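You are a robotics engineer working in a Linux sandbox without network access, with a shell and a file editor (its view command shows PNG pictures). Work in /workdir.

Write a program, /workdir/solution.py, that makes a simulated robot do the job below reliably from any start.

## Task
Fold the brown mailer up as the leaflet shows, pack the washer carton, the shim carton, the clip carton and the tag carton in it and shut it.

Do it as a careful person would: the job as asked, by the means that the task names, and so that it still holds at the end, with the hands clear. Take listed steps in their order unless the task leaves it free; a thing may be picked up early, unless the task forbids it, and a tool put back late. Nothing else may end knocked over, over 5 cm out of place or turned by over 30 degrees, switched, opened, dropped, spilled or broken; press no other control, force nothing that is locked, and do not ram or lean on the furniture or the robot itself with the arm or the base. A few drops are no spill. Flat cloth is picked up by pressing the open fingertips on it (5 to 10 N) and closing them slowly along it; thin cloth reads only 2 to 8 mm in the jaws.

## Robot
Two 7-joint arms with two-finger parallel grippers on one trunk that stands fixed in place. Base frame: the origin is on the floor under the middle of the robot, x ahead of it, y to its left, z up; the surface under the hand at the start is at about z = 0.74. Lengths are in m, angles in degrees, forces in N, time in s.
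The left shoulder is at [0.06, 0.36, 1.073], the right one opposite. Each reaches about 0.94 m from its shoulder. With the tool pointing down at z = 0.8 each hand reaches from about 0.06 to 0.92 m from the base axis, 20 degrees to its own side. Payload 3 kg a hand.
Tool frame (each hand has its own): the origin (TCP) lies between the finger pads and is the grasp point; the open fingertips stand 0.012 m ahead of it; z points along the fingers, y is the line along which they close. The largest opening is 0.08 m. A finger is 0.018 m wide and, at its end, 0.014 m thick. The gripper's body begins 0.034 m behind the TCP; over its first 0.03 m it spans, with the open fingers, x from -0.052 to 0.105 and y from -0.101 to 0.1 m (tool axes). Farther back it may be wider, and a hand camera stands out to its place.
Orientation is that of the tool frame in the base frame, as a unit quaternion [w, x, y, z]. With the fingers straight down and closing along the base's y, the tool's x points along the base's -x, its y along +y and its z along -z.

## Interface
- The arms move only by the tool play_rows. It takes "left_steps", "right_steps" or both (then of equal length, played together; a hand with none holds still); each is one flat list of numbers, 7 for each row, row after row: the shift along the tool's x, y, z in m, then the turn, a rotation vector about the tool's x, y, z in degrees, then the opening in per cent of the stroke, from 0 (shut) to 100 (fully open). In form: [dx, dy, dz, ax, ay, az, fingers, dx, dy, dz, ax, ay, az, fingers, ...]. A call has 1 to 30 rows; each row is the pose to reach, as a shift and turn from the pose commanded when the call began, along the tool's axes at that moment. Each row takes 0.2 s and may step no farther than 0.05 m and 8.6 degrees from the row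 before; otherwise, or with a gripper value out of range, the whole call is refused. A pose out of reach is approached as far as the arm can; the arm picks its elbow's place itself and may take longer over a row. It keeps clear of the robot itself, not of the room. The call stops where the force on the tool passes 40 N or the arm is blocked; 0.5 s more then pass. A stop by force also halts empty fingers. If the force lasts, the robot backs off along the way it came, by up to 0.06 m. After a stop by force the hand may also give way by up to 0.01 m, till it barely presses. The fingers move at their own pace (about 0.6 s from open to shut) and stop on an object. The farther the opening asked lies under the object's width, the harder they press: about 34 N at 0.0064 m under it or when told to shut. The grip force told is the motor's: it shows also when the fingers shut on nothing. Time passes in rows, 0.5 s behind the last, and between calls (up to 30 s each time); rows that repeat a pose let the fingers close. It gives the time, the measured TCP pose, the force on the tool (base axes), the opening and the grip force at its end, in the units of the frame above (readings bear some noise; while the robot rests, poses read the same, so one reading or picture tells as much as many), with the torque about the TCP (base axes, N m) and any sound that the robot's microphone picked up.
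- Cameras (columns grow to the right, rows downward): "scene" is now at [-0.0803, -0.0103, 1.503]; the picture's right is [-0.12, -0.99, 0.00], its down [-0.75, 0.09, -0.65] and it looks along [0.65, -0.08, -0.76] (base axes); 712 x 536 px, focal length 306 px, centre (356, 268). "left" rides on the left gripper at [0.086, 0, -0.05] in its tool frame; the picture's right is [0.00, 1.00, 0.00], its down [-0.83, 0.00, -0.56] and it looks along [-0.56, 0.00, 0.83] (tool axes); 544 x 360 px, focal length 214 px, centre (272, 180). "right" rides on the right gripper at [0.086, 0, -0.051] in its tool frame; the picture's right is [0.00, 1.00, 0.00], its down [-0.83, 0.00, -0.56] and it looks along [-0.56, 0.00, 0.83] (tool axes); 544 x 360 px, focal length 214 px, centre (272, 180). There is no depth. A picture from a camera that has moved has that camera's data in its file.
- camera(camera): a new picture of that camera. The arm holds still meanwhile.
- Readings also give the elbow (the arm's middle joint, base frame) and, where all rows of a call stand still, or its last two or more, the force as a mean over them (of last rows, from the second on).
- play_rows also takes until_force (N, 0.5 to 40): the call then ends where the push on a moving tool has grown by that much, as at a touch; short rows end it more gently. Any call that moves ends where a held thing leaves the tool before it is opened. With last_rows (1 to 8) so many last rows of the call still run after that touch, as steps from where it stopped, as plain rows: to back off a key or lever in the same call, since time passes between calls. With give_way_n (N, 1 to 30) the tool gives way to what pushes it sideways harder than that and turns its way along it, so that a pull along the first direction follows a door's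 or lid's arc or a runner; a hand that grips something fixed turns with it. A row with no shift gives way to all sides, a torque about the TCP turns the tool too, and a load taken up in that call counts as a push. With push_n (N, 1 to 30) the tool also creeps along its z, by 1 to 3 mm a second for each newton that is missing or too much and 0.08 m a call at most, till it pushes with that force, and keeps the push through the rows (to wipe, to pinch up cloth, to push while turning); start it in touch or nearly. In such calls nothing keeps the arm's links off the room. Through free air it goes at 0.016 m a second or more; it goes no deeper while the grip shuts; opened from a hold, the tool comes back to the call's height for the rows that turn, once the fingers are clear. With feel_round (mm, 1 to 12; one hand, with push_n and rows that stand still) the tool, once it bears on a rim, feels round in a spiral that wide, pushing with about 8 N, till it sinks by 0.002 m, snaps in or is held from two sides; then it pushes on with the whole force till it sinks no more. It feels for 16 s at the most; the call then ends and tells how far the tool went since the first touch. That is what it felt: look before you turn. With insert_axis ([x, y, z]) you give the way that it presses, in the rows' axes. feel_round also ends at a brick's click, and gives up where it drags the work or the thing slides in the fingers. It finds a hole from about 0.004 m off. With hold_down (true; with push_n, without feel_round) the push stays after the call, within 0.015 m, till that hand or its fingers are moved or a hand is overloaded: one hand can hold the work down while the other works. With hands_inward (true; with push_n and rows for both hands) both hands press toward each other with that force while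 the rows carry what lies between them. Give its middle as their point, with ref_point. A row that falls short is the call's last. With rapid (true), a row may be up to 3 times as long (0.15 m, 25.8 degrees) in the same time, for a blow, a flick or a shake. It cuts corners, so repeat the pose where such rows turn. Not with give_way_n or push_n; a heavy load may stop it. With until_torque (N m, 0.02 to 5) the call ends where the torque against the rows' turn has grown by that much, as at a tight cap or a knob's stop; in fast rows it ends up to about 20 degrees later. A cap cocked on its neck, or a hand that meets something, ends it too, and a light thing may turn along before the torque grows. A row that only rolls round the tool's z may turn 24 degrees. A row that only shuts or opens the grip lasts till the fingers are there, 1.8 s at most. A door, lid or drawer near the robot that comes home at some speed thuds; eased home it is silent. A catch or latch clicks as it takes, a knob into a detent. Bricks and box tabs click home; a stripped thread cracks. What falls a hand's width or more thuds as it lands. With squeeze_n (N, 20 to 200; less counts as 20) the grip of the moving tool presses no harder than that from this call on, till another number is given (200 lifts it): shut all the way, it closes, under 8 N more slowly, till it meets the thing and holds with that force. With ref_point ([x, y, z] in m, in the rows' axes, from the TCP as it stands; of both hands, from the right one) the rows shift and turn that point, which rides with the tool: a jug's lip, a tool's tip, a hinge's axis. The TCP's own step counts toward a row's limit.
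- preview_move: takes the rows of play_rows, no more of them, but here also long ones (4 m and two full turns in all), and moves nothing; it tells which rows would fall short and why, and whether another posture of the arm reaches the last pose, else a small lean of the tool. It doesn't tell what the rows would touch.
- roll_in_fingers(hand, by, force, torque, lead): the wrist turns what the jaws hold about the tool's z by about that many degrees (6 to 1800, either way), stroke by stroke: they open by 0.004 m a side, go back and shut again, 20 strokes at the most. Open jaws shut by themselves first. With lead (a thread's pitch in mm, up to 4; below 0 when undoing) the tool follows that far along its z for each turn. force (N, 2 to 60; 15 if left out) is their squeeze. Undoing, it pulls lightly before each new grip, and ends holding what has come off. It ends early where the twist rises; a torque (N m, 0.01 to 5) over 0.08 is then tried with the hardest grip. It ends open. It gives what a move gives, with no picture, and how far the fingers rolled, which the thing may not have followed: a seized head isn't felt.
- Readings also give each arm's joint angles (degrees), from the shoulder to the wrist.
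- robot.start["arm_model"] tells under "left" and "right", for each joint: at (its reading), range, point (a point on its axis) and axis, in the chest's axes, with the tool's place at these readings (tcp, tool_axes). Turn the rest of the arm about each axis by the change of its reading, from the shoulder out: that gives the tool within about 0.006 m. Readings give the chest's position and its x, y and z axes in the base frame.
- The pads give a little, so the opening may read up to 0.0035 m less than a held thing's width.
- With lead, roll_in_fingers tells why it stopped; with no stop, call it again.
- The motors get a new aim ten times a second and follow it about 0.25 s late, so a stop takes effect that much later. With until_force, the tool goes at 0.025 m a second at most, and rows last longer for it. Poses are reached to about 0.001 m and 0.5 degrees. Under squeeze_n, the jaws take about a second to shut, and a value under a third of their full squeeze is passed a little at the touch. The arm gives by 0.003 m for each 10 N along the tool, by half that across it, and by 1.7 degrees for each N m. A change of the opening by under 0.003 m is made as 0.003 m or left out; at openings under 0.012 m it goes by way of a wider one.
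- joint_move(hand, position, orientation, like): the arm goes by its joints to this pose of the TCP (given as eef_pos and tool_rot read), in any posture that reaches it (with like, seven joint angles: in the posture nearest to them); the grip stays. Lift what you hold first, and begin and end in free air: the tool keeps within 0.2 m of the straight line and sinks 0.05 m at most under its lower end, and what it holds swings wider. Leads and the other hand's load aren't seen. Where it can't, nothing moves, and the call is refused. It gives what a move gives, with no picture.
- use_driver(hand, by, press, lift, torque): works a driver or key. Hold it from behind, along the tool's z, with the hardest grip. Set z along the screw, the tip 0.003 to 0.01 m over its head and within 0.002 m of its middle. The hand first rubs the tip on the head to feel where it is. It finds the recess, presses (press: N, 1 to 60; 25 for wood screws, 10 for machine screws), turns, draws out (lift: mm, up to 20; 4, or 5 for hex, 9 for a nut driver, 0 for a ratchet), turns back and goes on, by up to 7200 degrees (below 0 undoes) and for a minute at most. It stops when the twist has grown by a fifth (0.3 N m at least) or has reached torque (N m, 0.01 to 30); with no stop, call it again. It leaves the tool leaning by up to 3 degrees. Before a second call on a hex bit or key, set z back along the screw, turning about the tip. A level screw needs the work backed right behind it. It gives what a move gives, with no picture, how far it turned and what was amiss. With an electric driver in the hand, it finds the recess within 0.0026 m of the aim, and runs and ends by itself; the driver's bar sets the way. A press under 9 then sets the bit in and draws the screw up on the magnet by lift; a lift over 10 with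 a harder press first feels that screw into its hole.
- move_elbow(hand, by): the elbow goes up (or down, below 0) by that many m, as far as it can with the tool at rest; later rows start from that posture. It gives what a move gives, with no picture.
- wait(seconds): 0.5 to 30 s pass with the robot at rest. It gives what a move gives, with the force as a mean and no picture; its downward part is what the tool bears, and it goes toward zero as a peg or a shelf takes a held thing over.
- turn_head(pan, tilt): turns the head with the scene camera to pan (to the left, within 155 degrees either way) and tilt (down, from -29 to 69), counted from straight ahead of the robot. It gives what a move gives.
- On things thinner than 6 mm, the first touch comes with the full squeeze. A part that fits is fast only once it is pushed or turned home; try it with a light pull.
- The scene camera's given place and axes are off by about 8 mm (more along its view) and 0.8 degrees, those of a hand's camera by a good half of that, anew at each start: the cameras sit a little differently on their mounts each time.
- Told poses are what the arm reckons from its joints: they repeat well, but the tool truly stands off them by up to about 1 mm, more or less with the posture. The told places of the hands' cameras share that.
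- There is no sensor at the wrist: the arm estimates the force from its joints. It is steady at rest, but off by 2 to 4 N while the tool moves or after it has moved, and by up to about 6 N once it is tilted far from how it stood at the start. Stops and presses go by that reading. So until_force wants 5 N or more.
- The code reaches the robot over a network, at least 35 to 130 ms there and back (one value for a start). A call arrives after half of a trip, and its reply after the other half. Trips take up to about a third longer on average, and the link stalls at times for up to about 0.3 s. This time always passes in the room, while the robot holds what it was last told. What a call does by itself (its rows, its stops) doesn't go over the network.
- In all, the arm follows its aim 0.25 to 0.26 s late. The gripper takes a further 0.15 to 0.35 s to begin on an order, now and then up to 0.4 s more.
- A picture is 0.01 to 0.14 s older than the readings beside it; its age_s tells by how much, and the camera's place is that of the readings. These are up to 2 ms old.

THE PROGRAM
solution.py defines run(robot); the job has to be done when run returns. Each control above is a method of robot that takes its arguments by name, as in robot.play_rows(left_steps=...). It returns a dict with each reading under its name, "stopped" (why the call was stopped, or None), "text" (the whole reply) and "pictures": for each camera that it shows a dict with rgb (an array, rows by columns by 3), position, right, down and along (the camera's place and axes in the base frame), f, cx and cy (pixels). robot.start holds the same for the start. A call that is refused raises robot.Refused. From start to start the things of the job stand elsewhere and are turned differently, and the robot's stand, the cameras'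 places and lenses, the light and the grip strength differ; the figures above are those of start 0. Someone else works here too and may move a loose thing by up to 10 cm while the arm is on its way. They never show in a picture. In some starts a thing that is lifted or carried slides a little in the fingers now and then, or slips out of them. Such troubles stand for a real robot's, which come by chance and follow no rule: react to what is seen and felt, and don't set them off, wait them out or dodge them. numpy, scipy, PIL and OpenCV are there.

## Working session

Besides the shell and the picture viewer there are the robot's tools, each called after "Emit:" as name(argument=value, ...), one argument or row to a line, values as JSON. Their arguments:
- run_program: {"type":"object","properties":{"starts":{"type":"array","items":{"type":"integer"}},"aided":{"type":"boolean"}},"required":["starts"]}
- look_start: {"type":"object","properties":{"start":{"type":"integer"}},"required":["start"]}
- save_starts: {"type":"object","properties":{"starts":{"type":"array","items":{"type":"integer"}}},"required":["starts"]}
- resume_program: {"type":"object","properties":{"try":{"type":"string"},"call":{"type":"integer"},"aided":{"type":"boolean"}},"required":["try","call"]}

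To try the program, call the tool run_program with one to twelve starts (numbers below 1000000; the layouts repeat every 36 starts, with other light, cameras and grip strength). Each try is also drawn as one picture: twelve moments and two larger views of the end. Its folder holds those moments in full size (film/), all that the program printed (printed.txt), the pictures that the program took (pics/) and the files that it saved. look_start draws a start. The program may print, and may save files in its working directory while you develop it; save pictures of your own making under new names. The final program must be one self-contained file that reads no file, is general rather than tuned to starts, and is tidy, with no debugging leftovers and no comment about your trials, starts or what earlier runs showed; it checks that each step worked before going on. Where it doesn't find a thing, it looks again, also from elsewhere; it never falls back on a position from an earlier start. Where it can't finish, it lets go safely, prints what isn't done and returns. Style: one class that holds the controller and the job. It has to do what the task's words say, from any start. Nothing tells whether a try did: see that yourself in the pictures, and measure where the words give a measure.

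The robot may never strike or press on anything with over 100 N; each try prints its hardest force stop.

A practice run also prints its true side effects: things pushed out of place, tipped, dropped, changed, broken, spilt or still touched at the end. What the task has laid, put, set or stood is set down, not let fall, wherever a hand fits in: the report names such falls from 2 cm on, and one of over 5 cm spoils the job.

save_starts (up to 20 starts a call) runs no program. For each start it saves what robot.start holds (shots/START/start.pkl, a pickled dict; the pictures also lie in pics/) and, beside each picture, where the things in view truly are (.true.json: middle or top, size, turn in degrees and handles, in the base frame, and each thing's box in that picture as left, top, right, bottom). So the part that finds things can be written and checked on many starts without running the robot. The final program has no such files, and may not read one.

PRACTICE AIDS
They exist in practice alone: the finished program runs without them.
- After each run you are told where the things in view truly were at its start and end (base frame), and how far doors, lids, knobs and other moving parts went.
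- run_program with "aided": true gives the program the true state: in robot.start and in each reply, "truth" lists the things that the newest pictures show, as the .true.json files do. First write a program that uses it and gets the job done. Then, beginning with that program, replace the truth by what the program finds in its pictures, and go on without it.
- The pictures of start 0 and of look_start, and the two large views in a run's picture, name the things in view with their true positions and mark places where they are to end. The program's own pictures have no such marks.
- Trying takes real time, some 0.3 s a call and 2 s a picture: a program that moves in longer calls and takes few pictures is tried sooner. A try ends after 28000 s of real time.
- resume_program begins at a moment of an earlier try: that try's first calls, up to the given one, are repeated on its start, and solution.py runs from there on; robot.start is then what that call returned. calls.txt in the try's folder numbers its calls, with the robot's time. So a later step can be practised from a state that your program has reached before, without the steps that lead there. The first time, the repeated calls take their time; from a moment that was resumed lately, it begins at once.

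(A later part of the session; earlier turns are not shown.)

```bash
cd /workdir && cat src/d_vision.py src/e_survey.py src/i_job.py src/z_dev.py
```

```text
    # ------------------------------------------------------------------ seeing

    def look(self, camera):
        return self.view_of(camera, self.robot.camera(camera=camera)["pictures"][camera])

    def view_of(self, camera, picture):
        """A picture as tones (warmth and greenness, counted from the card's, and brightness)."""
        smooth = cv2.GaussianBlur(picture["rgb"].astype(np.float32), (0, 0), 0.6)
        red, green, blue = np.log(smooth + 4).transpose(2, 0, 1)
        tones = np.dstack([red - blue, 2 * green - red - blue, green]) - self.tint[camera]
        view = View(camera, 1000 * np.array(picture["position"]),
                    np.column_stack([picture[axis] for axis in ("right", "down", "along")]), picture["f"],
                    np.array([picture["cx"], picture["cy"]]) - 0.5, tones.astype(np.float32))
        return remounted(view, self.mount[camera])

    def outline_edges(self, view, reach, panels):
        """Pairs points of the mailer's outline with the nearest step from card to table in the view."""
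        points, out = silhouette(self.local(view.eye), self.fold, panels)
        pixels = project(view, self.world(points))
        normals = project(view, self.world(points + out)) - pixels
        normals /= np.linalg.norm(normals, axis=1, keepdims=True) + 1e-9
        offsets = np.arange(-reach - 3, reach + 3.6, 0.5)
        warmth = sample(view.tones, pixels[:, None] + offsets[:, None] * normals[:, None])[..., 0]
        level = np.lib.stride_tricks.sliding_window_view(warmth, 3, axis=1).mean(axis=2)
        inside, outside = level[:, :-11], level[:, 11:]
        middle = (np.minimum(inside, 0.1) + outside) / 2
        before, after = warmth[:, 6:-7] - middle, warmth[:, 7:-6] - middle
        step = (before > 0) & (after <= 0) & (inside > -0.22) & (np.abs(outside - BLUE) < 0.18)
        spot = np.where(step, offsets[6:-7] + 0.5 * before / np.maximum(before - after, 1e-6), np.inf)
        spot = spot[np.arange(len(spot)), np.abs(spot).argmin(axis=1)]
        found = np.isfinite(spot)
        return points[found], normals[found], pixels[found] + spot[found, None] * normals[found]

    def fit_mailer(self, views, panels=tuple(PANELS), reaches=(14, 7, 3, 2), calibrate=False):
        """Fits the mailer's place to its outline in the views, and if asked the cameras' mounts too.

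        Tells how many points of the outline then agree with each view.
        """
        cameras = sorted({view.camera for view in views}) if calibrate else []
        spread = np.array([MOUNT_SPREAD[camera == "scene"] for camera in cameras]).ravel()
        guess = np.array([*self.origin[:2], self.yaw, *np.zeros(len(spread))])

        def seen(values):
            errors = dict(zip(cameras, values[3:].reshape(-1, 6)))
            return [remounted(view, errors[view.camera]) for view in views] if calibrate else views

        def misses(values):
            origin, axes = np.array([*values[:2], TABLE]), turn(Z, values[2])
            return [np.sum((project(view, points @ axes.T + origin) - targets) * normals, axis=1)
                    for view, (points, normals, targets) in zip(seen(values), pairs)]

        for reach in reaches:
            pairs = [self.outline_edges(view, reach, panels) for view in seen(guess)]
            last = guess[:3]
            guess = least_squares(
                lambda values: np.concatenate([*misses(values), values[3:] / spread, (values[:3] - last) / 10]),
                guess, loss="cauchy", f_scale=reach / 3).x
            self.origin, self.yaw = np.array([*guess[:2], TABLE]), guess[2]
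        for camera, error in zip(cameras, guess[3:].reshape(-1, 6)):
            self.mount[camera] = self.mount[camera] + error
        return [int(np.sum(np.abs(miss) < 1.2)) for miss in misses(guess)]

    def inspect(self, side):
        """Looks down at the mailer from one side."""
        self.lift_clear(side, 130)
        self.swing(side, self.flank(side, 225, 30, 170, self.goal[side].gap), "flank")
        return self.look(HAND[side])

    def locate(self, views):
        """Measures the mailer's place by the panels whose angles are sure. Tells how far it was off."""
        origin, yaw = self.origin, self.yaw
        flat = [name for name, (R, _) in placings(self.fold).items() if R[2, 2] > 0.9999]
        if sum(self.fit_mailer(views, set(flat + self.locked), reaches=(10, 5, 3, 2))) < 35:
            self.origin, self.yaw = origin, yaw
            raise Setback("the mailer is not where it should be")
        if self.hold:
            u, v, w = self.local(self.measured(self.hold[0]).p)
            self.hold = (self.hold[0], u, np.hypot(v + FLOOR, w - SKIN) - 0.3)
        return np.linalg.norm(self.origin - origin) + 2 * abs(wrap(self.yaw - yaw))

    # ------------------------------------------------------------------ surveying the table

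    def peek(self, side, eye, z, x, posture):
        """Takes a hand's camera to a place and looks."""
        R = frame(z, x)
        self.swing(side, Pose(np.asarray(eye) - R @ LENS, R, self.goal[side].gap), posture)
        return self.look(HAND[side])

    def match_blank(self, view):
        """Slides and turns the blank's outline over the table's map and keeps the best place."""
        warmth, green, _ = sample(view.tones, project(view, MAP)).transpose(2, 0, 1)
        warmth += BLUE - np.nanpercentile(warmth[(np.abs(MAP[..., 0] - 620) < 160) & (np.abs(MAP[..., 1]) < 400)], 20)
        card = (np.abs(warmth) < 0.25) & (np.abs(green) < 0.3)
        votes = card.astype(np.float32) - (np.abs(warmth - BLUE) < 0.2)
        row, column, span, best = len(MAP) // 2, len(MAP[0]) // 2, int(330 / CELL), 0.0
        for yaw in range(-180, 180, 4):
            shapes = flat_blank(MAP[row, column], yaw)
            pattern = 3.0 * painted(shapes) - 2.0 * painted(shapes, 24)
            pattern = pattern[row - span:row + span + 1, column - span:column + span + 1].astype(np.float32)
            scores = cv2.filter2D(votes, -1, pattern, borderType=cv2.BORDER_CONSTANT) / np.abs(pattern).sum()
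            if scores.max() > best:
                best, self.yaw = scores.max(), float(yaw)
                self.origin = MAP[np.unravel_index(scores.argmax(), scores.shape)].copy()
        return best > 0.6

    def balance(self, view):
        """Takes the colour of the blank's floor as this camera's zero."""
        spots = self.world([[(u, v, 3) for u in range(-70, 71, 10)] for v in range(-40, 181, 10)])
        tint = np.nanmedian(sample(view.tones, project(view, spots)), axis=(0, 1)) * [1, 1, 0]
        self.tint[view.camera] = self.tint[view.camera] + np.nan_to_num(tint)
        return view._replace(tones=view.tones - np.nan_to_num(tint).astype(np.float32))

    def blue_cells(self, view, spots=MAP):
        tones = sample(cv2.GaussianBlur(view.tones, (0, 0), 0.7), project(view, spots))
        return (np.abs(tones[..., 0] - BLUE) < 0.2) & (np.abs(tones[..., 1] + 0.07) < 0.2)

    def front_edge(self, view, near, span):
        """How far ahead of the robot the blue table top begins."""
        xs, ys = np.arange(near - span, near + span, 0.5), self.origin[1] + np.arange(-300, 300, 4.0)
        share = self.blue_cells(view, np.stack(np.meshgrid(xs, ys, [TABLE], indexing="ij"), -1)[:, :, 0]).mean(axis=1)
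        at = int(np.argmax(share[24:] - share[:-24]))
        return float(np.interp((share[at] + share[at + 24]) / 2, np.maximum.accumulate(share[at:at + 25]),
                               xs[at:at + 25]))

    def survey(self):
        """Finds the blank, the table's edge and the cartons, and calibrates the cameras on the blank."""
        self.rest()
        self.move({side: shifted(self.goal[side], gap=STROKE) for side in HAND}, dwell=3)
        for pan, tilt in ((0, 52), (20, 48), (-20, 48), (0, 40)):
            self.take(self.robot.turn_head(pan=pan, tilt=tilt))
            scene = self.look("scene")
            if self.match_blank(scene):
                break
        else:
            raise Setback("the flat mailer is not to be seen")
        views = [self.balance(scene)]
        middle, edge = self.world((0, 85, 0)), self.front_edge(views[0], 420, 140) + 20
        for side in HAND:
            views.append(self.balance(self.peek(side, middle + (-210, -side * 40, 290), -Z, -X, "down")))
            views.append(self.peek(side, middle + (-30, -side * 220, 290), -Z, -side * Y, "across"))
            views.append(self.peek(side, (edge + 80, middle[1] - side * 60, TABLE + 300), -0.56 * X - 0.83 * Z, -X, "down"))
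            self.rest(side)
        before = dict(self.mount)
        if min(self.fit_mailer(views, calibrate=True)) < 60:
            self.mount = before
            raise Setback("the views of the flat mailer disagree")
        views = [remounted(view, self.mount[view.camera] - before[view.camera]) for view in views]
        self.edge = np.mean([self.front_edge(view, edge, 50) for view in views[3::3]])
        self.map_table(views)

    def map_table(self, views):
        """Notes where the cartons are, which part of the table is free, and where to work."""
        blue = self.blue_cells(views[0])
        self.left = MAP[0, blue[np.abs(MAP[:, 0, 0] - self.edge - 200) < 190].mean(axis=0) > 0.3, 1].max()
        for name in HUES:
            found = max((self.spot_carton(name, view) for view in views[1:]), key=lambda pair: pair[0])
            if found[0] < 0.75:
                self.search_carton(name)
            else:
                self.cartons[name] = found[1]
        shadows = [cast(views[0], project(views[0], cuboid(carton)), TABLE) for carton in self.cartons.values()]
        free = blue | painted(flat_blank(self.origin, self.yaw) + shadows, 14)
        self.free = ~widened(~widened(free, 4, 4), 4, 4) & (MAP[..., 0] > self.edge + 4) & (MAP[..., 1] < self.left)

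        def crowding(y):
            needed = painted([[(self.edge + 12, y - 390), (self.edge + 12, y + 250),
                               (self.edge + 275, y - 390), (self.edge + 275, y + 250)]])
            return np.sum(needed & ~self.free) + abs(y) / 8

        self.bench = min(range(-150, 151, 5), key=crowding)

    def spot_carton(self, name, view):
        """The best match for the named carton in a view, as a share of overlap and the carton's pose."""
        own, label = coloured(view.tones, name), pale(view.tones)
        known, best = self.cartons.get(name), (0.0, None)
        for hull in blob_hulls(own, label):
            (x, y), sizes, angle = cv2.minAreaRect(cast(view, hull[:, 0], TABLE + 9)[:, :2].astype(np.float32))
            if not (50 < max(sizes) < 130 and min(sizes) > 16 and 0 < x - self.edge < 480 and -650 < y < self.left):
                continue
            inside = cv2.fillConvexPoly(np.zeros(label.shape, np.uint8), np.round(hull).astype(np.int32), 1) > 0
            labelled = label[inside].mean() > 0.1
            near = known is not None and np.hypot(*(known.p[:2] - (x, y))) < 150
            if own[inside].mean() < 0.17 or not (labelled or near):
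                continue
            for size in STANCES[:1] if known is None else STANCES:
                overlap, carton = fit_cuboid(view, hull, Carton(np.array([x, y, TABLE]), angle, size))
                overlap -= 0.06 * (not labelled)
                if overlap > best[0]:
                    best = overlap, carton
        return best

    def search_carton(self, name):
        """Looks over the table from one place after another till the carton is found."""
        known = self.cartons.get(name)
        places = [(self.edge + ahead, aside) for ahead in (120, 300) for aside in (260, -260, 80, -80, 420, -420)]
        if known is not None:
            places.sort(key=lambda place: np.hypot(*(known.p[:2] - place)))
            places.insert(0, known.p[:2])
        for x, y in places:
            side = LEFT if y > 0 else RIGHT
            self.rest(-side)
            self.lift_clear(side)
            score, carton = self.spot_carton(name, self.peek(side, (x - 130, y, TABLE + 330), -Z, -X, "down"))
            if score > 0.7:
                self.cartons[name] = carton
                return
        raise Setback(f"the {name} carton is not to be seen")

    # ------------------------------------------------------------------ the job

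    def bring_blank(self):
        """Clears the way and slides the blank to where its front wall hangs over the table's edge."""
        target = np.array([self.edge + 90, self.bench, TABLE])
        room = painted([[target + (v, u, 0) for u in (-335, 335) for v in (-150, 180)], [target + (v, u, 0) for u in (-160, 160) for v in (0, 245)], *flat_blank(target, -90)], 6)
        swept = []
        for share in np.linspace(0, 1, 16):
            origin, yaw = self.origin + share * (target - self.origin), self.yaw + share * wrap(-90 - self.yaw)
            swept += flat_blank(origin, yaw)
            swept.append(origin + np.array([(u, v, 0) for u in (-195, 195) for v in (-90, 90)]) @ turn(Z, yaw).T)
        self.clear_away(painted(swept, 8), room)
        self.rest()
        self.slide_blank(target, -90.0)
        self.clear_away(room, room)

    def build_side(self, side):
        """Folds in both ears of one side and rolls the side panel over them."""
        self.turn_front(90)
        self.locate([view := self.inspect(side)])
        self.check_folds([view], "back", "lid", part("back ear", side), part("front ear", side))
        for end in (1, -1):
            self.fold_ear(side, end)
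        self.locate([view := self.inspect(side)])
        self.check_folds([view], "back", part("back ear", side), part("front ear", side))
        self.raise_side(side)
        self.roll_side(side)
        if "click" not in self.sounds:
            raise Setback(f"the {HAND[side]} side did not lock")
        self.fold["back"] = 90.0
        self.locked += ["front", "back", part("side", side), part("rim", side)]

    def size_up(self, *names):
        """Measures the free-standing box from both sides."""
        views = [self.inspect(side) for side in HAND] + [self.look("scene")]
        self.locate(views)
        self.check_folds(views, *names)

    def work(self):
        self.survey()
        self.bring_blank()
        self.raise_front()
        self.raise_back()
        self.carry_to(self.edge + 90)
        self.build_side(RIGHT)
        self.hand_over()
        self.build_side(LEFT)
        self.let_go_front()
        self.finish()

    def finish(self):
        self.size_up("lid", "tuck")
        self.rest()
        self.pack_cartons()
        self.flaps()

    def flaps(self):
        self.rest()
        self.size_up("lid", "tuck")
        self.hold_wall(LEFT)
        self.fold_tuck(RIGHT)
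        self.check_folds([self.inspect(RIGHT)], "lid", "tuck")
        self.fold_wing(RIGHT)
        self.leave_wall(LEFT)
        self.size_up("lid", "tuck", "wing+")
        self.hold_wall(RIGHT)
        self.fold_wing(LEFT)
        self.leave_wall(RIGHT)
        self.closing()

    def closing(self):
        self.size_up("lid", "tuck", "wing+", "wing-")
        self.clamp(LEFT)
        self.stand_lid(RIGHT)
        self.check_folds([self.inspect(RIGHT)], "lid", "tuck")
        self.shut_lid(RIGHT)
        self.move({LEFT: shifted(self.goal[LEFT], self.axes @ (-40, 0, 60))})
        self.size_up("lid")
        self.rest()


import builtins, pickle, sys, copy
def log(*a):
    with open('log.txt','a') as f: builtins.print(*a,file=f)
def print(*a): log(*a)
def short(k): return ''.join(w[0] for w in k.split())
class Dev(MailerJob):
    def __init__(s,robot):
        s.T={}; s.data=[]; s.states={}; s.tag=''; super().__init__(robot); s.truth(robot.start)
    def truth(s,r):
        tr=r.get('truth') or []
        if isinstance(tr,dict): tr=tr.get('things',[])
        s.fresh={t['name'].replace('brown mailer ',''):t for t in tr} or getattr(s,'fresh',{}); s.T.update(s.fresh)
    def take(s,r):
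        ex={k:v for k,v in r.items() if not (k.startswith(('left_','right_','chest','head')) or 'allow a turn' in k or k in ('t','text','stopped','truth','pictures','arm_model','taken','stops so far'))}
        if ex: log('   note %.0f:'%r['t'],str(ex).replace('out of reach, approached as far as the arm can','OOR')[:170])
        s.truth(r); return super().take(r)
    def snap(s,cam,tag=''):
        r=s.robot.camera(camera=cam); s.truth(r); p=dict(r['pictures'][cam]); rgb=p.pop('rgb')
        s.data.append(dict(cam=cam,tag=tag,pic=p,png=cv2.imencode('.png',rgb)[1],truth=dict(s.T),tfold=s.tfold(),tint=s.tint[cam].copy(),locked=list(s.locked),n=s.robot.n,fresh=list(s.fresh),fold=dict(s.fold),origin=s.origin.copy(),yaw=s.yaw,mount=s.mount[cam].copy()))
        return r['pictures'][cam]
    def save(s): pickle.dump(s.data,open('data.pkl','wb')); open('states.txt','w').write(repr({n:{k:v for k,v in st.items() if k!='free'} for n,st in s.states.items()}))
    def true_pose(s):
        m=s.T['brown mailer']; return np.array([m['centre'][0]*1000,m['centre'][1]*1000,TABLE]),m['yaw']
    def note(s,tag,*sides):
        o=''
        for h in sides:
            p=s.measured(h); o+=f" {HAND[h][0]}:{np.round(s.local(p.p+p.R@TIP),1).tolist()} g{p.gap:.1f} F{np.round(s.force(h)@s.axes).astype(int).tolist()}"
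        m=s.T.get('brown mailer')
        if m:
            a=' '.join(f"{short(k)}={v['now']:.0f}" for k,v in sorted(s.fresh.items()) if 'now' in v and abs(v['now'])>1.5)
            o+=f" | m{np.round(s.local(np.array(m['centre'])*1000)).astype(int).tolist()} {wrap(m['yaw']-s.yaw):.0f} t{m['tilt']} {a}"
        log(f"{s.reading['t']:.0f} {tag}{o}")
    def joints(s,h): log('    j',HAND[h],np.round(s.reading[HAND[h]+'_joint angles']).astype(int).tolist())
    def look(s,cam):
        return s.view_of(cam,s.snap(cam,sys._getframe(1).f_code.co_name+'<'+sys._getframe(2).f_code.co_name))
    def tfold(s):
        o={}
        for k in PANELS:
            n=k.rstrip('+-'); n={'front':'front wall','back':'back wall','tuck':'tuck flap','wing':'lid wing','side':'outer wall','rim':'wall top','lining':'inner wall'}.get(n,n)
            n={'+':'right ','-':'left '}.get(k[-1],'')+n
            if n in s.T: o[k]=s.T[n]['now']
        return o
    def check_folds(s,views,*names):
        t=s.tfold(); s.note('folds '+' '.join(f"{n}={t.get(n)}" for n in names))
        for n in names:
            if n in t: s.fold[n]=t[n]
    def err(s):
        if 'brown mailer' not in s.T: return ''
        o,y=s.true_pose(); return f"err{np.round((s.origin-o)@s.axes,1)[:2].tolist()} {wrap(s.yaw-y):.1f}"
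    def fit_mailer(s,*a,**k):
        n=super().fit_mailer(*a,**k); log(f"   fit {n} {s.err()}"); return n
    def spot_carton(s,name,view,*a):
        r=super().spot_carton(name,view,*a); t=s.T.get(name+' carton')
        if sys._getframe(1).f_code.co_name in('pick_up','search_carton'):
            log(f"   spot {name} {r[0]:.2f}",*([np.round(r[1].p[:2]-np.array(t['centre'][:2])*1000,1),round(wrap(r[1].yaw-t['yaw'],180))] if r[1] and t else []))
        return r
def traced(name):
    f=getattr(Dev,name)
    def g(s,*a,**k):
        s.calls0=s.ncalls(); r=f(s,*a,**k); arg=[x for x in a if isinstance(x,(str,int))]
        t=s.T.get(str(arg[0])+' carton') if arg else None
        s.note(f"#{s.ncalls()} {name}{arg}->{r}"+(f" c{np.round(s.local(np.array(t['centre'])*1000)).astype(int).tolist()} {wrap(t['yaw']-s.yaw,180):.0f} t{t['tilt']}" if t else '')+(f" hold{np.round(s.hold,1).tolist()}" if s.hold else '')); s.state(name); return r
    setattr(Dev,name,g)
Dev.ncalls=lambda s:s.robot.n
def state(s,name):
    s.states[s.robot.n]={k:copy.deepcopy(getattr(s,k)) for k in 'origin yaw fold hold edge left bench free mount tint cartons packed locked goal T'.split()}
Dev.state=state
class Counted:
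    def __init__(s,r): s.r=r; s.n=0; s.start=r.start; s.Refused=r.Refused
    def __getattr__(s,k):
        def f(**a): s.n+=1; return getattr(s.r,k)(**a)
        return f
for n in 'survey slide_blank park raise_front raise_back fold_ear raise_side roll_side hand_over let_go_front stow hold_wall leave_wall fold_tuck fold_wing clamp stand_lid shut_lid size_up'.split(): traced(n)
def run(robot):
    j=Dev(Counted(robot))
    try: main(j)
    except Setback as e: import traceback; log('SETBACK',e,[f.name for f in traceback.extract_tb(e.__traceback__) if f.name!='g'][2:],'#',j.robot.n); j.snap('scene','fail'); j.note('fail',LEFT,RIGHT); j.joints(LEFT); j.joints(RIGHT)
    except Exception: import traceback; log('CRASH',traceback.format_exc()[-500:])
    finally: j.save()
```

```bash
cd /workdir && cat src/g_pack.py src/h_shut.py; grep -n "def side_roll" -A40 st2.py
```

```text
    # ------------------------------------------------------------------ cartons

    def nearer_hand(self, name):
        return min(HAND, key=lambda side: span(side, self.cartons[name].p))

    def cluttered(self, name):
        """The cells that something other than this carton and the flat blank stands on."""
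        others = painted([cuboid(carton) for other, carton in self.cartons.items() if other != name])
        return others | (~self.free & (MAP[..., 0] > self.edge + 8))

    def carton_pose(self, carton, grip, height, gap):
        """The hand over a carton, its fingertips at this height above the table."""
        along = turn(Z, carton.yaw + grip.heading) @ X
        c, s = cos_sin(grip.tilt)
        R = frame(-c * Z - s * along, along)
        return Pose(carton.p + grip.offset * along + height * Z - R @ TIP, R, gap)

    def carton_grip(self, name, across, offset):
        """A grip with the carton's long (0) or short (1) measure between the jaws, leaning if it is far."""
        carton, side = self.cartons[name], self.nearer_hand(name)
        home = unit((SHOULDER * (1, -side, 0) - carton.p) * (1, 1, 0))
        heading = min((90 * (1 - across) + extra for extra in (0, 180)),
                      key=lambda angle: abs(wrap(carton.yaw + angle - 180)))
        facing = turn(Z, carton.yaw + heading) @ X @ home
        lack = max(0.0, span(side, carton.p) - REACH)
        return Grip(side, heading, offset, min(lack / 3.3 / max(facing, 0.1), 90), carton.size[across])

    def grip_risk(self, name, grip):
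        """How much the fingers, and less so the hand's body, would stand over other things."""
        pose, clutter = self.carton_pose(self.cartons[name], grip, 0, 0), self.cluttered(name)

        def under(length, width):
            corners = [pose.p + pose.R @ (a * length, b * width, 0) for a in (-1, 1) for b in (-1, 1)]
            return np.sum(painted([corners]) & clutter)

        return (10 * under(12, grip.width / 2 + 23) + under(14, grip.width / 2 + 30) + under(30, 105) / 10
                + abs(grip.offset) / 5 + (grip.width > 40) + grip.tilt / 5 + 30 * max(0, grip.tilt - 28))

    def awkward(self, name):
        """Whether a carton lies too far off or too close to other things to be taken for packing."""
        carton = self.cartons[name]
        return (span(self.nearer_hand(name), carton.p) > REACH
                or np.sum(painted([cuboid(carton)], 24) & self.cluttered(name)) > 3)

    def parking_place(self, name, barred, unwanted):
        """The nearest free place outside the barred cells and, if it can be, outside the unwanted."""
        carton, side = self.cartons[name], self.nearer_hand(name)
        cost = np.linalg.norm(MAP - carton.p, axis=2) + 1000 * widened(unwanted, 32, 20)
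        cost += 2000 * widened(self.cluttered(name), 60, 48) + 30 * np.maximum(span(side, MAP) - REACH + 8, 0)
        cost[widened(barred | self.cluttered(name) | ~self.free, 36, 24) | (side * (self.bench - MAP[..., 1]) < 0)] = np.inf
        return MAP[np.unravel_index(cost.argmin(), cost.shape)].copy()

    def travel(self, side, pose):
        """Takes an empty hand, fingers down, over everything to a pose."""
        self.lift_clear(side)
        self.swing(side, shifted(pose, max(0, TABLE + 235 - pose.p[2]) * Z), "down")
        self.move({side: pose}, step=40)

    def pick_up(self, name, grip, depth):
        """Grips a carton after a close look. Fails if it no longer lies as it was last seen."""
        side, carton, gap = grip.side, self.cartons[name], min(STROKE, grip.width + 13)
        self.rest(-side)
        self.travel(side, self.carton_pose(carton, grip, carton.size[2] + 65, gap))
        score, seen = self.spot_carton(name, self.look(HAND[side]))
        if score < 0.8:
            self.search_carton(name)
            return False
        seen = self.cartons[name] = seen._replace(yaw=carton.yaw + wrap(seen.yaw - carton.yaw, 180))
        if np.linalg.norm(seen.p - carton.p) > 14 or abs(seen.yaw - carton.yaw) > 15 or any(seen.size != carton.size):
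            return False
        self.move({side: self.carton_pose(seen, grip, seen.size[2] + 8, gap)})
        if not self.move({side: self.carton_pose(seen, grip, seen.size[2] - depth, gap)}, step=5, until_force=9):
            if abs(self.jaws(side, 0, squeeze_n=20) - grip.width) < 4.5:
                return True
        self.release(grip, 13)
        return False

    def release(self, grip, play):
        self.jaws(grip.side, min(STROKE, grip.width + play), squeeze_n=200)
        self.move({grip.side: shifted(self.goal[grip.side], 75 * Z)})

    def carry(self, name, grip, poses, landing):
        """Carries the held carton through the poses and lowers it. Fails if it slips out on the way."""
        side = grip.side
        try:
            self.move({side: poses}, step=22, twist=7, carrying=True)
            self.move({side: landing}, step=5, carrying=True, until_force=9)
            held = abs(self.measured(side).gap - grip.width) < 6
        except Setback:
            held = False
        self.cartons[name] = self.cartons[name]._replace(p=self.goal[side].p * (1, 1, 0) + TABLE * Z)
        self.release(grip, 8)
        return held

    def park(self, name, barred, unwanted):
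        """Sets a carton down, square to the table, at a place where it is out of the way."""
        grip = min((self.carton_grip(name, *way) for way in ((1, 0), (1, 15), (1, -15), (0, 0))),
                   key=lambda option: self.grip_risk(name, option))
        place = self.parking_place(name, barred, unwanted)
        if not self.pick_up(name, grip, 12.5):
            return
        carton = self.cartons[name]
        low = carton.size[2] - 12.5
        square = wrap(carton.yaw + grip.heading - 180)
        parked = carton._replace(p=place, yaw=carton.yaw - (square if grip.heading % 180 == 0 else square - 90 * np.sign(square)))
        way = [self.carton_pose(carton, grip, low + 24, 0), self.carton_pose(parked, grip, low + 24, 0),
               self.carton_pose(parked, grip, low + 6, 0)]
        if self.carry(name, grip, way, self.carton_pose(parked, grip, low + 0.5, 0)):
            self.cartons[name] = parked
        else:
            self.search_carton(name)

    def clear_away(self, barred, unwanted):
        """Parks the cartons that lie on the barred cells, the farthest first."""
        for _ in range(14):
            astray = [name for name, carton in self.cartons.items() if np.any(painted([cuboid(carton)]) & barred)]
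            if not astray:
                return
            self.park(max(astray, key=lambda name: self.cartons[name].p[0]), barred, unwanted)
        raise Setback("the cartons cannot be cleared out of the way")

    def stow(self, name, u, v, across):
        """Takes a carton round the open lid and lays it in the box. Tells whether it lies there."""
        grip = self.carton_grip(name, across, 12 * across)
        if not self.pick_up(name, grip, 9.5):
            return False
        carton, side = self.cartons[name], grip.side
        low = carton.size[2] - 9.5
        start = self.local(carton.p)

        def over(u, v, w):
            return self.at((u, v - grip.offset, w), -Z, -Y, 0)

        wide = side * max(265, abs(start[0])) if start[1] > 30 else start[0]
        way = [self.carton_pose(carton, grip, low + 24, 0), over(wide, start[1], low + 24),
               over(wide, min(start[1], 10), low + 24), over(side * 205, 5, low + 28), over(side * 160, 5, low + 76),
               over(u, min(v, 10), low + 76), over(u, v, low + 50), over(u, v, max(22.5, low + 3.5) + 8)]
        self.carry(name, grip, way, over(u, v, max(22.5, low + 3.5)))
        if self.lies_inside(name, side):
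            return True
        self.search_carton(name)
        return False

    def lies_inside(self, name, side):
        """Whether the hand's camera, raised over the box, sees the carton's colour on the floor."""
        self.move({side: self.at((side * 20, 10, 150), -Z, -Y, 60)})
        view = self.look(HAND[side])
        spots = self.world([[(u, v, 21) for u in np.arange(-80, 80, 1.0)] for v in np.arange(-56, 56, 1.0)])
        tones = sample(view.tones, project(view, spots))
        beside_label = cv2.dilate(pale(tones).astype(np.uint8), np.ones((9, 9), np.uint8)) > 0
        return np.sum(coloured(tones, name) & beside_label) > 120

    def pack_cartons(self):
        """Lays three cartons side by side at the back of the box and the fourth across in front."""
        box = painted([self.world([(u, v, 0) for u in (-200, 200) for v in (-110, 170)])])
        order = sorted(self.cartons, key=lambda name: -self.cartons[name].p[1])
        for index, slot in ((0, (-40, 21, 1)), (1, (0, 21, 1)), (3, (40, 21, 1)), (2, (0, -30, 0))):
            name = order[index]
            for _ in range(8):
                if self.awkward(name):
                    self.park(name, box, box)
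                elif self.stow(name, *slot):
                    break
            else:
                raise Setback(f"the {name} carton cannot be packed")
            self.packed.append(name)
            del self.cartons[name]

    # ------------------------------------------------------------------ flaps and lid

    @property
    def lean(self):
        """The lid's angle from +v: 90 upright, 180 shut."""
        return 90 + self.fold["lid"]

    def wall_grip(self, side, gap, w=30.0, out=0.0):
        return self.at((side * (94.5 + out), -30, w), -Z, -Y, gap)

    def hold_wall(self, side):
        """Steadies the box by one of its double side walls."""
        self.lift_clear(side)
        self.swing(side, self.wall_grip(side, 34, 230, 90), "down")
        self.move({side: [self.wall_grip(side, 34, 110), self.wall_grip(side, 34)]}, step=20)
        self.jaws(side, 0)
        self.check_pinch(side, "side wall", 7, 13)

    def leave_wall(self, side):
        self.jaws(side, 30)
        self.move({side: [self.wall_grip(side, 30, 100), self.wall_grip(side, 30, 140, 160)]}, step=25)

    def fold_tuck(self, side):
        """Pinches the tuck flap from the side and bends it so far that it stays springy."""
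        c, s = cos_sin(25)

        def pose(angle, gap, out=0.0):
            along = ray(self.lean + angle)
            z = -side * c * X - s * along
            return self.at(on_lid(self.lean, side * 64, LID) + 36 * along - out * z, z, along, gap, TCP)

        now = self.fold["tuck"]
        self.lift_clear(side)
        self.swing(side, pose(now, 60, 90), "flap")
        self.move({side: [pose(now, 60, 60), pose(now, 60)]}, step=20)
        self.jaws(side, 0)
        self.check_pinch(side, "tuck flap")
        self.move({side: [pose(angle, 0) for angle in np.linspace(now, 115, 9)[1:]]}, twist=5, dwell=20)
        self.move({side: [pose(angle, 0) for angle in (100, 85, 70)]})
        self.jaws(side, 30)
        self.move({side: [pose(70, 30, 90), shifted(pose(70, 30, 90), self.axes @ (side * 70 * X))]}, step=25)
        self.fold["tuck"] = 65.0

    def fold_wing(self, side):
        """Sweeps a wing of the lid in and squeezes it against the lid, so that it springs back to square."""
        c, s = cos_sin(10)
        along = ray(self.lean)

        def pose(u, front, gap):
            return self.at(on_lid(self.lean, side * u, 62, front - gap / 2), -side * c * X - s * along, along, gap)

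        self.swing(side, pose(220, -30, 40), "flap")
        self.move({side: [pose(170, -40, 40), pose(122, -40, 40)]}, step=20)
        self.move({side: [pose(87 + 40 * c + SKIN * s + 2 * (s > 0), 40 * s + 6.5 * c - 14, 40)
                          for c, s in map(cos_sin, (0, 25, 45, 60, 75, 90))]}, step=8)
        self.move({side: pose(58, 24, 32)}, step=6, dwell=1)
        self.move({side: pose(58, 7.5, 9)}, step=3, dwell=3)
        self.wait(6)
        self.move({side: [pose(58, 24, 30), pose(125, 24, 30), pose(215, 24, 30)]}, step=12)
        self.fold[part("wing", side)] = 98.0

    def clamp(self, side):
        """Holds the box down by two fingertips on the outer edge of a side wall."""
        def pose(u, w):
            return self.at((side * u, 10, w), inward(side, 40), side * X, 60)

        self.lift_clear(side)
        self.swing(side, pose(180, 170), "clamp")
        self.move({side: [pose(150, 130), pose(100, 80), pose(100, 74)]}, step=20, dwell=2)
        unloaded = self.force(side)[2]
        for w in (66, 63, 61, 59, 57, 55):
            self.move({side: pose(100, w)}, step=4, dwell=2)
            if self.force(side)[2] - unloaded > 13:
                return
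        raise Setback("the side wall was not felt under the clamping hand")

    def stand_lid(self, side):
        """Pushes the lid past upright from behind, so that it then stands about upright."""
        def pose(lean, back=0.0, up=0.0):
            return self.at(on_lid(lean, side * 20, 104, -SKIN) + (0, 9 + back, up), -Z, -Y, 0)

        self.lift_clear(side)
        self.swing(side, pose(self.lean, 30, 110), "down")
        self.move({side: pose(self.lean, 30)}, step=25)
        self.move({side: [pose(lean) for lean in np.linspace(self.lean, 116, 6)]}, step=10, dwell=18)
        self.move({side: [pose(100), pose(85, 10), pose(85, 20, 100)]}, step=15)
        self.fold["lid"] = 5.0

    def shut_lid(self, side):
        """Takes lid and tuck flap in the fork of the open jaws, steers the flap in and presses the lid home."""
        gap = 40.0

        def pose(lean, slant, along, out=0.0, back=0.0):
            tip = on_lid(lean, -side * 20, along, -SKIN - back) + gap / 2 * ray(slant + 90) + out * ray(slant)
            return self.at(tip, -ray(slant), side * X, gap)

        def fork(lean, slant, tuck, **clearance):
            (c, s), (c_tuck, s_tuck) = cos_sin(lean - slant), cos_sin(tuck)
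            return pose(lean, slant, LID - gap * s + (SKIN + (gap * c - SKIN) * c_tuck) / s_tuck, **clearance)

        start = self.lean
        self.swing(side, fork(start, start - 18, 90, out=110), "across")
        self.move({side: [fork(start, start - 18, 90, out=50, back=4), fork(start, start - 18, 90, out=10, back=4),
                          fork(start, start - 18, 95, back=1)]}, step=10)
        self.move({side: [fork(*stage) for stage in ((105, 82, 92), (120, 94, 92), (135, 104, 96))
                          if stage[0] > start + 3]}, step=10)
        self.move({side: [fork(*stage) for stage in ((141, 108, 106), (146, 110, 114), (151, 110, 114),
                                                     (156, 110, 113), (161, 110, 108))]}, step=4)
        self.note("fork", side)
        self.move({side: [pose(*stage) for stage in ((165, 100, 76), (170, 90, 76), (175, 90, 74))]}, step=5)
        for lean, along in ((178, 72), (180, 70), (182, 70), (184, 70)):
            self.move({side: pose(lean, 90, along)}, step=4, dwell=2)
            self.note(f"press {lean}", side)
            if self.force(side)[2] > 22:
                break
        self.wait(6)
        self.move({side: pose(184, 90, 70, out=100)}, step=12)
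        self.fold.update({"lid": 90.0, "tuck": 90.0})

52:def side_roll(b,s):
53-    h=HAND[s]
54-    def p(u,w,t,G):
55-        c,sn=cs(t); R=b.F([-s*sn,0,-c],[0,-1,0])
56-        return b.at(np.array([s*u,0,w])+G/2*np.array([s*c,0,-sn]),R,g=G/.8)
57-    b.go(**{h:[p(235,110,20,55),p(215,75,20,55)]}); b.cam('scene'); b.show('ready')
58-    b.go(**{h:[p(112+112*cs(a)[0],112*cs(a)[1],20,55) for a in (45,60,75,90)]},step=.015); b.show('up')
59-    b.go(**{h:[p(u,w,20,55) for u,w in ((92,108),(72,98),(57,84),(49,70))]},step=.012); b.cam('scene'); b.show('over')
60-    b.go(**{h:[p(55,52,10,46),p(62,38,3,39),p(64,24,0,37),p(74,24,0,27)]},step=.006,hold=2)
61-    R=b.F([0,0,-1],[0,-1,0]); q=lambda w,G,u=94.5:b.at((s*u,0,w),R,g=G/.8)
62-    b.go(**{h:q(25,0,93)},step=.004,hold=6); b.show('shut',[h]); print('   ',b.last[h+'_gripper_width'])
63-    b.go(**{h:q(25,12)},hold=3); b.go(**{h:q(13,12)},step=.002,hold=3); b.show('press',[h])
64-    b.go(**{h:q(24,25)},hold=3); b.go(**{h:q(100,25)},hold=2); b.cam(h); b.cam('scene'); b.show('done')
65-def swap(b):
66-    b.go(right=[h1(b,1,90,u=110,d=130,g=40),h1(b,1,90,u=68,d=110,g=40),h1(b,1,90,u=68,g=40)],step=.02); b.show('both')
67-    b.go(right=h1(b,1,90,u=68),hold=5); b.show('pinch')
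68-    b.go(left=h1(b,-1,90,g=12),hold=4); b.show('l12')
69-    b.go(left=h1(b,-1,90,g=35),hold=4); b.show('l35')
70-    b.go(left=[h1(b,-1,90,d=110,g=35),h1(b,-1,90,u=170,d=150,g=35)],step=.02); b.show('away')
71-def back_set(b):
72-    b.go(left=h1(b,-1,66),right=wing(b,0,136,85,0),step=.004,turn=4)
73-    x=136
74-    for i in range(40):
75-        f=b.force('right')[2]
76-        if f<24: x=min(158,x+(3 if f<16 else 1.5))
77-        b.go(right=wing(b,0,x,85,0),step=.002,hold=2); print(x,np.round(b.force('right')[2],1),np.round(b.L(b.pose('right')[0]),1),b.T['right back ear']['now'],b.T['lid']['now'])
78-        if x==158 and f<24: break
79-    b.note(b.r.wait(seconds=6)); b.show('held',['right'])
80-    b.go(right=[wing(b,0,135,88,0),wing(b,0,115,100,0,dz=1),wing(b,0,104,106,0,dz=2)],step=.01,turn=4,hold=15); b.cam('scene'); b.show('lid',['right'])
81-    b.go(right=wing(b,0,93,80,0,dz=2),step=.01,turn=4,hold=1); b.show('back',['right'])
82-    b.go(right=wing(b,0,93,80,60),hold=4)
83-    b.go(right=wing(b,0,93,80,60,u=200),step=.02); b.cam('right'); b.cam('scene'); b.show('free',[])
```

```bash
cd /workdir && ls runs | tail -8; ls runs/053_start12; cat lg.sh mk.sh off.py; cat runs/053_start12/log.txt | tail -25
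```

```text
050_start1
050_start12
051_start1
051_start12
052_start1
052_start12
053_start1
053_start12
calls.txt
data.pkl
film
film.png
log.txt
pics
printed.txt
solution.py
states.txt
# lg.sh [width] [n runs]
for D in $(ls -d /workdir/runs/* | tail -${2:-1}); do echo "== $(basename $D) $(tail -1 $D/calls.txt)"; cat $D/log.txt 2>/dev/null | cut -c1-${1:-220}; done
cd /workdir/src; cat [a-w]_*.py z_dev.py $1.py > ../solution.py; python3 -c "import ast;ast.parse(open('/workdir/solution.py').read())"
# offline helpers
import pickle,glob,sys,os,cv2,numpy as np
src=''.join(open(f).read() for f in sorted(glob.glob('/workdir/src/[a-w]_*.py')))
exec(compile(src,'built','exec'),globals())
def data(run):
    D=pickle.load(open(glob.glob(f'/workdir/runs/{run}')[0]+'/data.pkl','rb'))
    for d in D: d['pic']['rgb']=cv2.imdecode(d['png'],1)
    return D
class Fake:
    start={h+k:v for h in('left','right') for k,v in(('_tool_rot',[0,0,1,0]),('_eef_pos',[0,0,1]),('_gripper_width',.08))}
def job(): return MailerJob(Fake())
def tpose(d):
    m=d['truth']['brown mailer']; return np.array([m['centre'][0]*1000,m['centre'][1]*1000,740.]),m['yaw']
232 #123 fold_ear[1, 1]->None hold[-1.0, -58.4, 54.4] | m[1, -1, 3] -0 t1 fw=89 rbe=91
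250 #129 fold_ear[1, -1]->None hold[-1.0, -58.4, 54.4] | m[1, -1, 3] -0 t1 bw=85 fw=89 rbe=91 rfe=92
   fit [54] err[-0.9, 1.0] -0.1
252 folds back=85.3 back ear+=90.7 front ear+=91.6 | m[1, -1, 3] 0 t1 bw=85 fw=89 lbe=-35 rfe=92
265 #137 raise_side[1]->None hold[-1.0, -58.4, 54.4] | m[1, 2, 3] 0 t1 bw=85 fw=89 lbe=-30 rfe=92
278 roll shut r:[94.5, -0.3, 25.8] g9.5 F[4, -1, 6] | m[0, 2, 3] 0 t1 bw=86 fw=89 rbe=90 rfe=90 riw=104 row=90 rwt=76
   note 281: {'heard': 'click, click'}
281 roll press r:[92.8, -0.1, 19.7] g13.2 F[3, -6, 18] | m[0, 2, 3] 0 t1 bw=88 fw=89 rbe=90 rfe=90 riw=92 row=90 rwt=87
284 #146 roll_side[1]->None hold[-1.0, -58.4, 54.4] | m[0, 1, 3] 0 t1 fw=89 l=-19 rbe=90 rfe=90 riw=92 row=90 rwt=87
298 #152 let_go_front[]->None | m[1, 1, 2] 0 t1 bw=88 fw=89 l=-19 rbe=90 rfe=90 riw=92 row=90 rwt=87
298 #152 hand_over[]->None hold[1.0, 69.6, 54.0] | m[1, 1, 2] 0 t1 bw=88 fw=89 l=-19 rbe=90 rfe=90 riw=92 row=90 rwt=87
   fit [46] err[-0.7, 1.5] 0.4
302 folds back=88.0 lid=-19.4 back ear-=-29.7 front ear-=0.6 | m[1, -1, 2] -0 t1 bw=88 fw=89 l=-19 rbe=90 rfe=90 riw=92 row=90 rwt=87
320 #161 fold_ear[-1, 1]->None hold[1.0, 68.5, 53.1] | m[1, -1, 2] -0 t1 fw=89 lbe=88 rbe=90 rfe=90 riw=92 row=90 rwt=87
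337 #167 fold_ear[-1, -1]->None hold[1.0, 68.5, 53.1] | m[1, -1, 2] -0 t0 fw=90 lfe=89 rbe=90 rfe=90 riw=92 row=90 rwt=87
   fit [75] err[0.4, -0.2] -0.0
339 folds back=89.6 back ear-=88.3 front ear-=89.4 | m[0, 0, 2] 0 t1 bw=90 fw=90 lfe=89 rbe=90 rfe=90 riw=92 row=90 rwt=87
352 #175 raise_side[-1]->None hold[1.0, 67.9, 52.8] | m[0, 1, 2] 0 t0 bw=90 fw=90 rbe=90 rfe=90 riw=92 row=90 rwt=87
366 roll shut l:[-93.8, 1.4, 25.7] g9.2 F[-5, 0, 3] | m[2, 1, 2] 0 t0 fw=90 lbe=90 lfe=90 liw=109 low=90 lwt=71 rfe=90 riw=92 row=90 rwt=87
369 roll press l:[-93.8, 1.4, 21.3] g12.6 F[-5, -4, 22] | m[0, 1, 2] 0 t0 fw=90 lbe=90 lfe=90 liw=109 low=90 lwt=70 rfe=90 riw=92 row=90 rwt=87
372 #184 roll_side[-1]->None hold[1.0, 67.9, 52.8] | m[0, 1, 2] 0 t0 fw=90 lfe=90 liw=109 low=90 lwt=70 rfe=90 riw=92 row=90 rwt=87
SETBACK the left side did not lock ['work', 'build_side'] # 184
372 fail l:[-94.3, 0.6, 109.2] g24.6 F[0, 1, 1] r:[67.8, -58.7, 41.4] g2.5 F[1, -1, 0] | m[0, 1, 2] 0 t0 fw=90 lbe=90 liw=109 low=90 lwt=70 rfe=90 riw=92 row=90 rwt=87
    j left [38, 9, -16, 144, 5, 27, 18]
    j right [44, 27, 2, 128, -3, 24, -42]
# notes
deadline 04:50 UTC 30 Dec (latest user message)
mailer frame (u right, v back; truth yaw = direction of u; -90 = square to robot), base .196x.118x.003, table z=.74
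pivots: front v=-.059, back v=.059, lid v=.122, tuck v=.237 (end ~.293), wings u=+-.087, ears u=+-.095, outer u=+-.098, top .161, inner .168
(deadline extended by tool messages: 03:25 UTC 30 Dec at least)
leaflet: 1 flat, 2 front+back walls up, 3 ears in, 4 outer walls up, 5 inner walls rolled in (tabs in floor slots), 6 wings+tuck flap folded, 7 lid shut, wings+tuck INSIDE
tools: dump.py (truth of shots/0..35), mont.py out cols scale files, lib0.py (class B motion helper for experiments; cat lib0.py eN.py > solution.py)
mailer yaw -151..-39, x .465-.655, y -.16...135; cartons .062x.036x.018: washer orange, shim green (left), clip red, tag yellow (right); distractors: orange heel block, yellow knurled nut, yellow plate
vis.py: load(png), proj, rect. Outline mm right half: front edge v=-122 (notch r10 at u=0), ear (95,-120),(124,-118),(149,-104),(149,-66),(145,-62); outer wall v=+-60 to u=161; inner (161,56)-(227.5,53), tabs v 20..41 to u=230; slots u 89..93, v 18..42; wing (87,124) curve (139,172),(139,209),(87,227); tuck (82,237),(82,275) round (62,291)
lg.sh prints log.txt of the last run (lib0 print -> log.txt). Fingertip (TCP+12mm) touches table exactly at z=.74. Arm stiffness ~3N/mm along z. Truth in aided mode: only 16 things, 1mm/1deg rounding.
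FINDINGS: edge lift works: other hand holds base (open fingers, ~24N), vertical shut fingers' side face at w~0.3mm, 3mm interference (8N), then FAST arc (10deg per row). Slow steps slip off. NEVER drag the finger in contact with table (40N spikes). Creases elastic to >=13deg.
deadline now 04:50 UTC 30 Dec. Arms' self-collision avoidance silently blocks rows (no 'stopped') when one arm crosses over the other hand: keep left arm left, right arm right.
```

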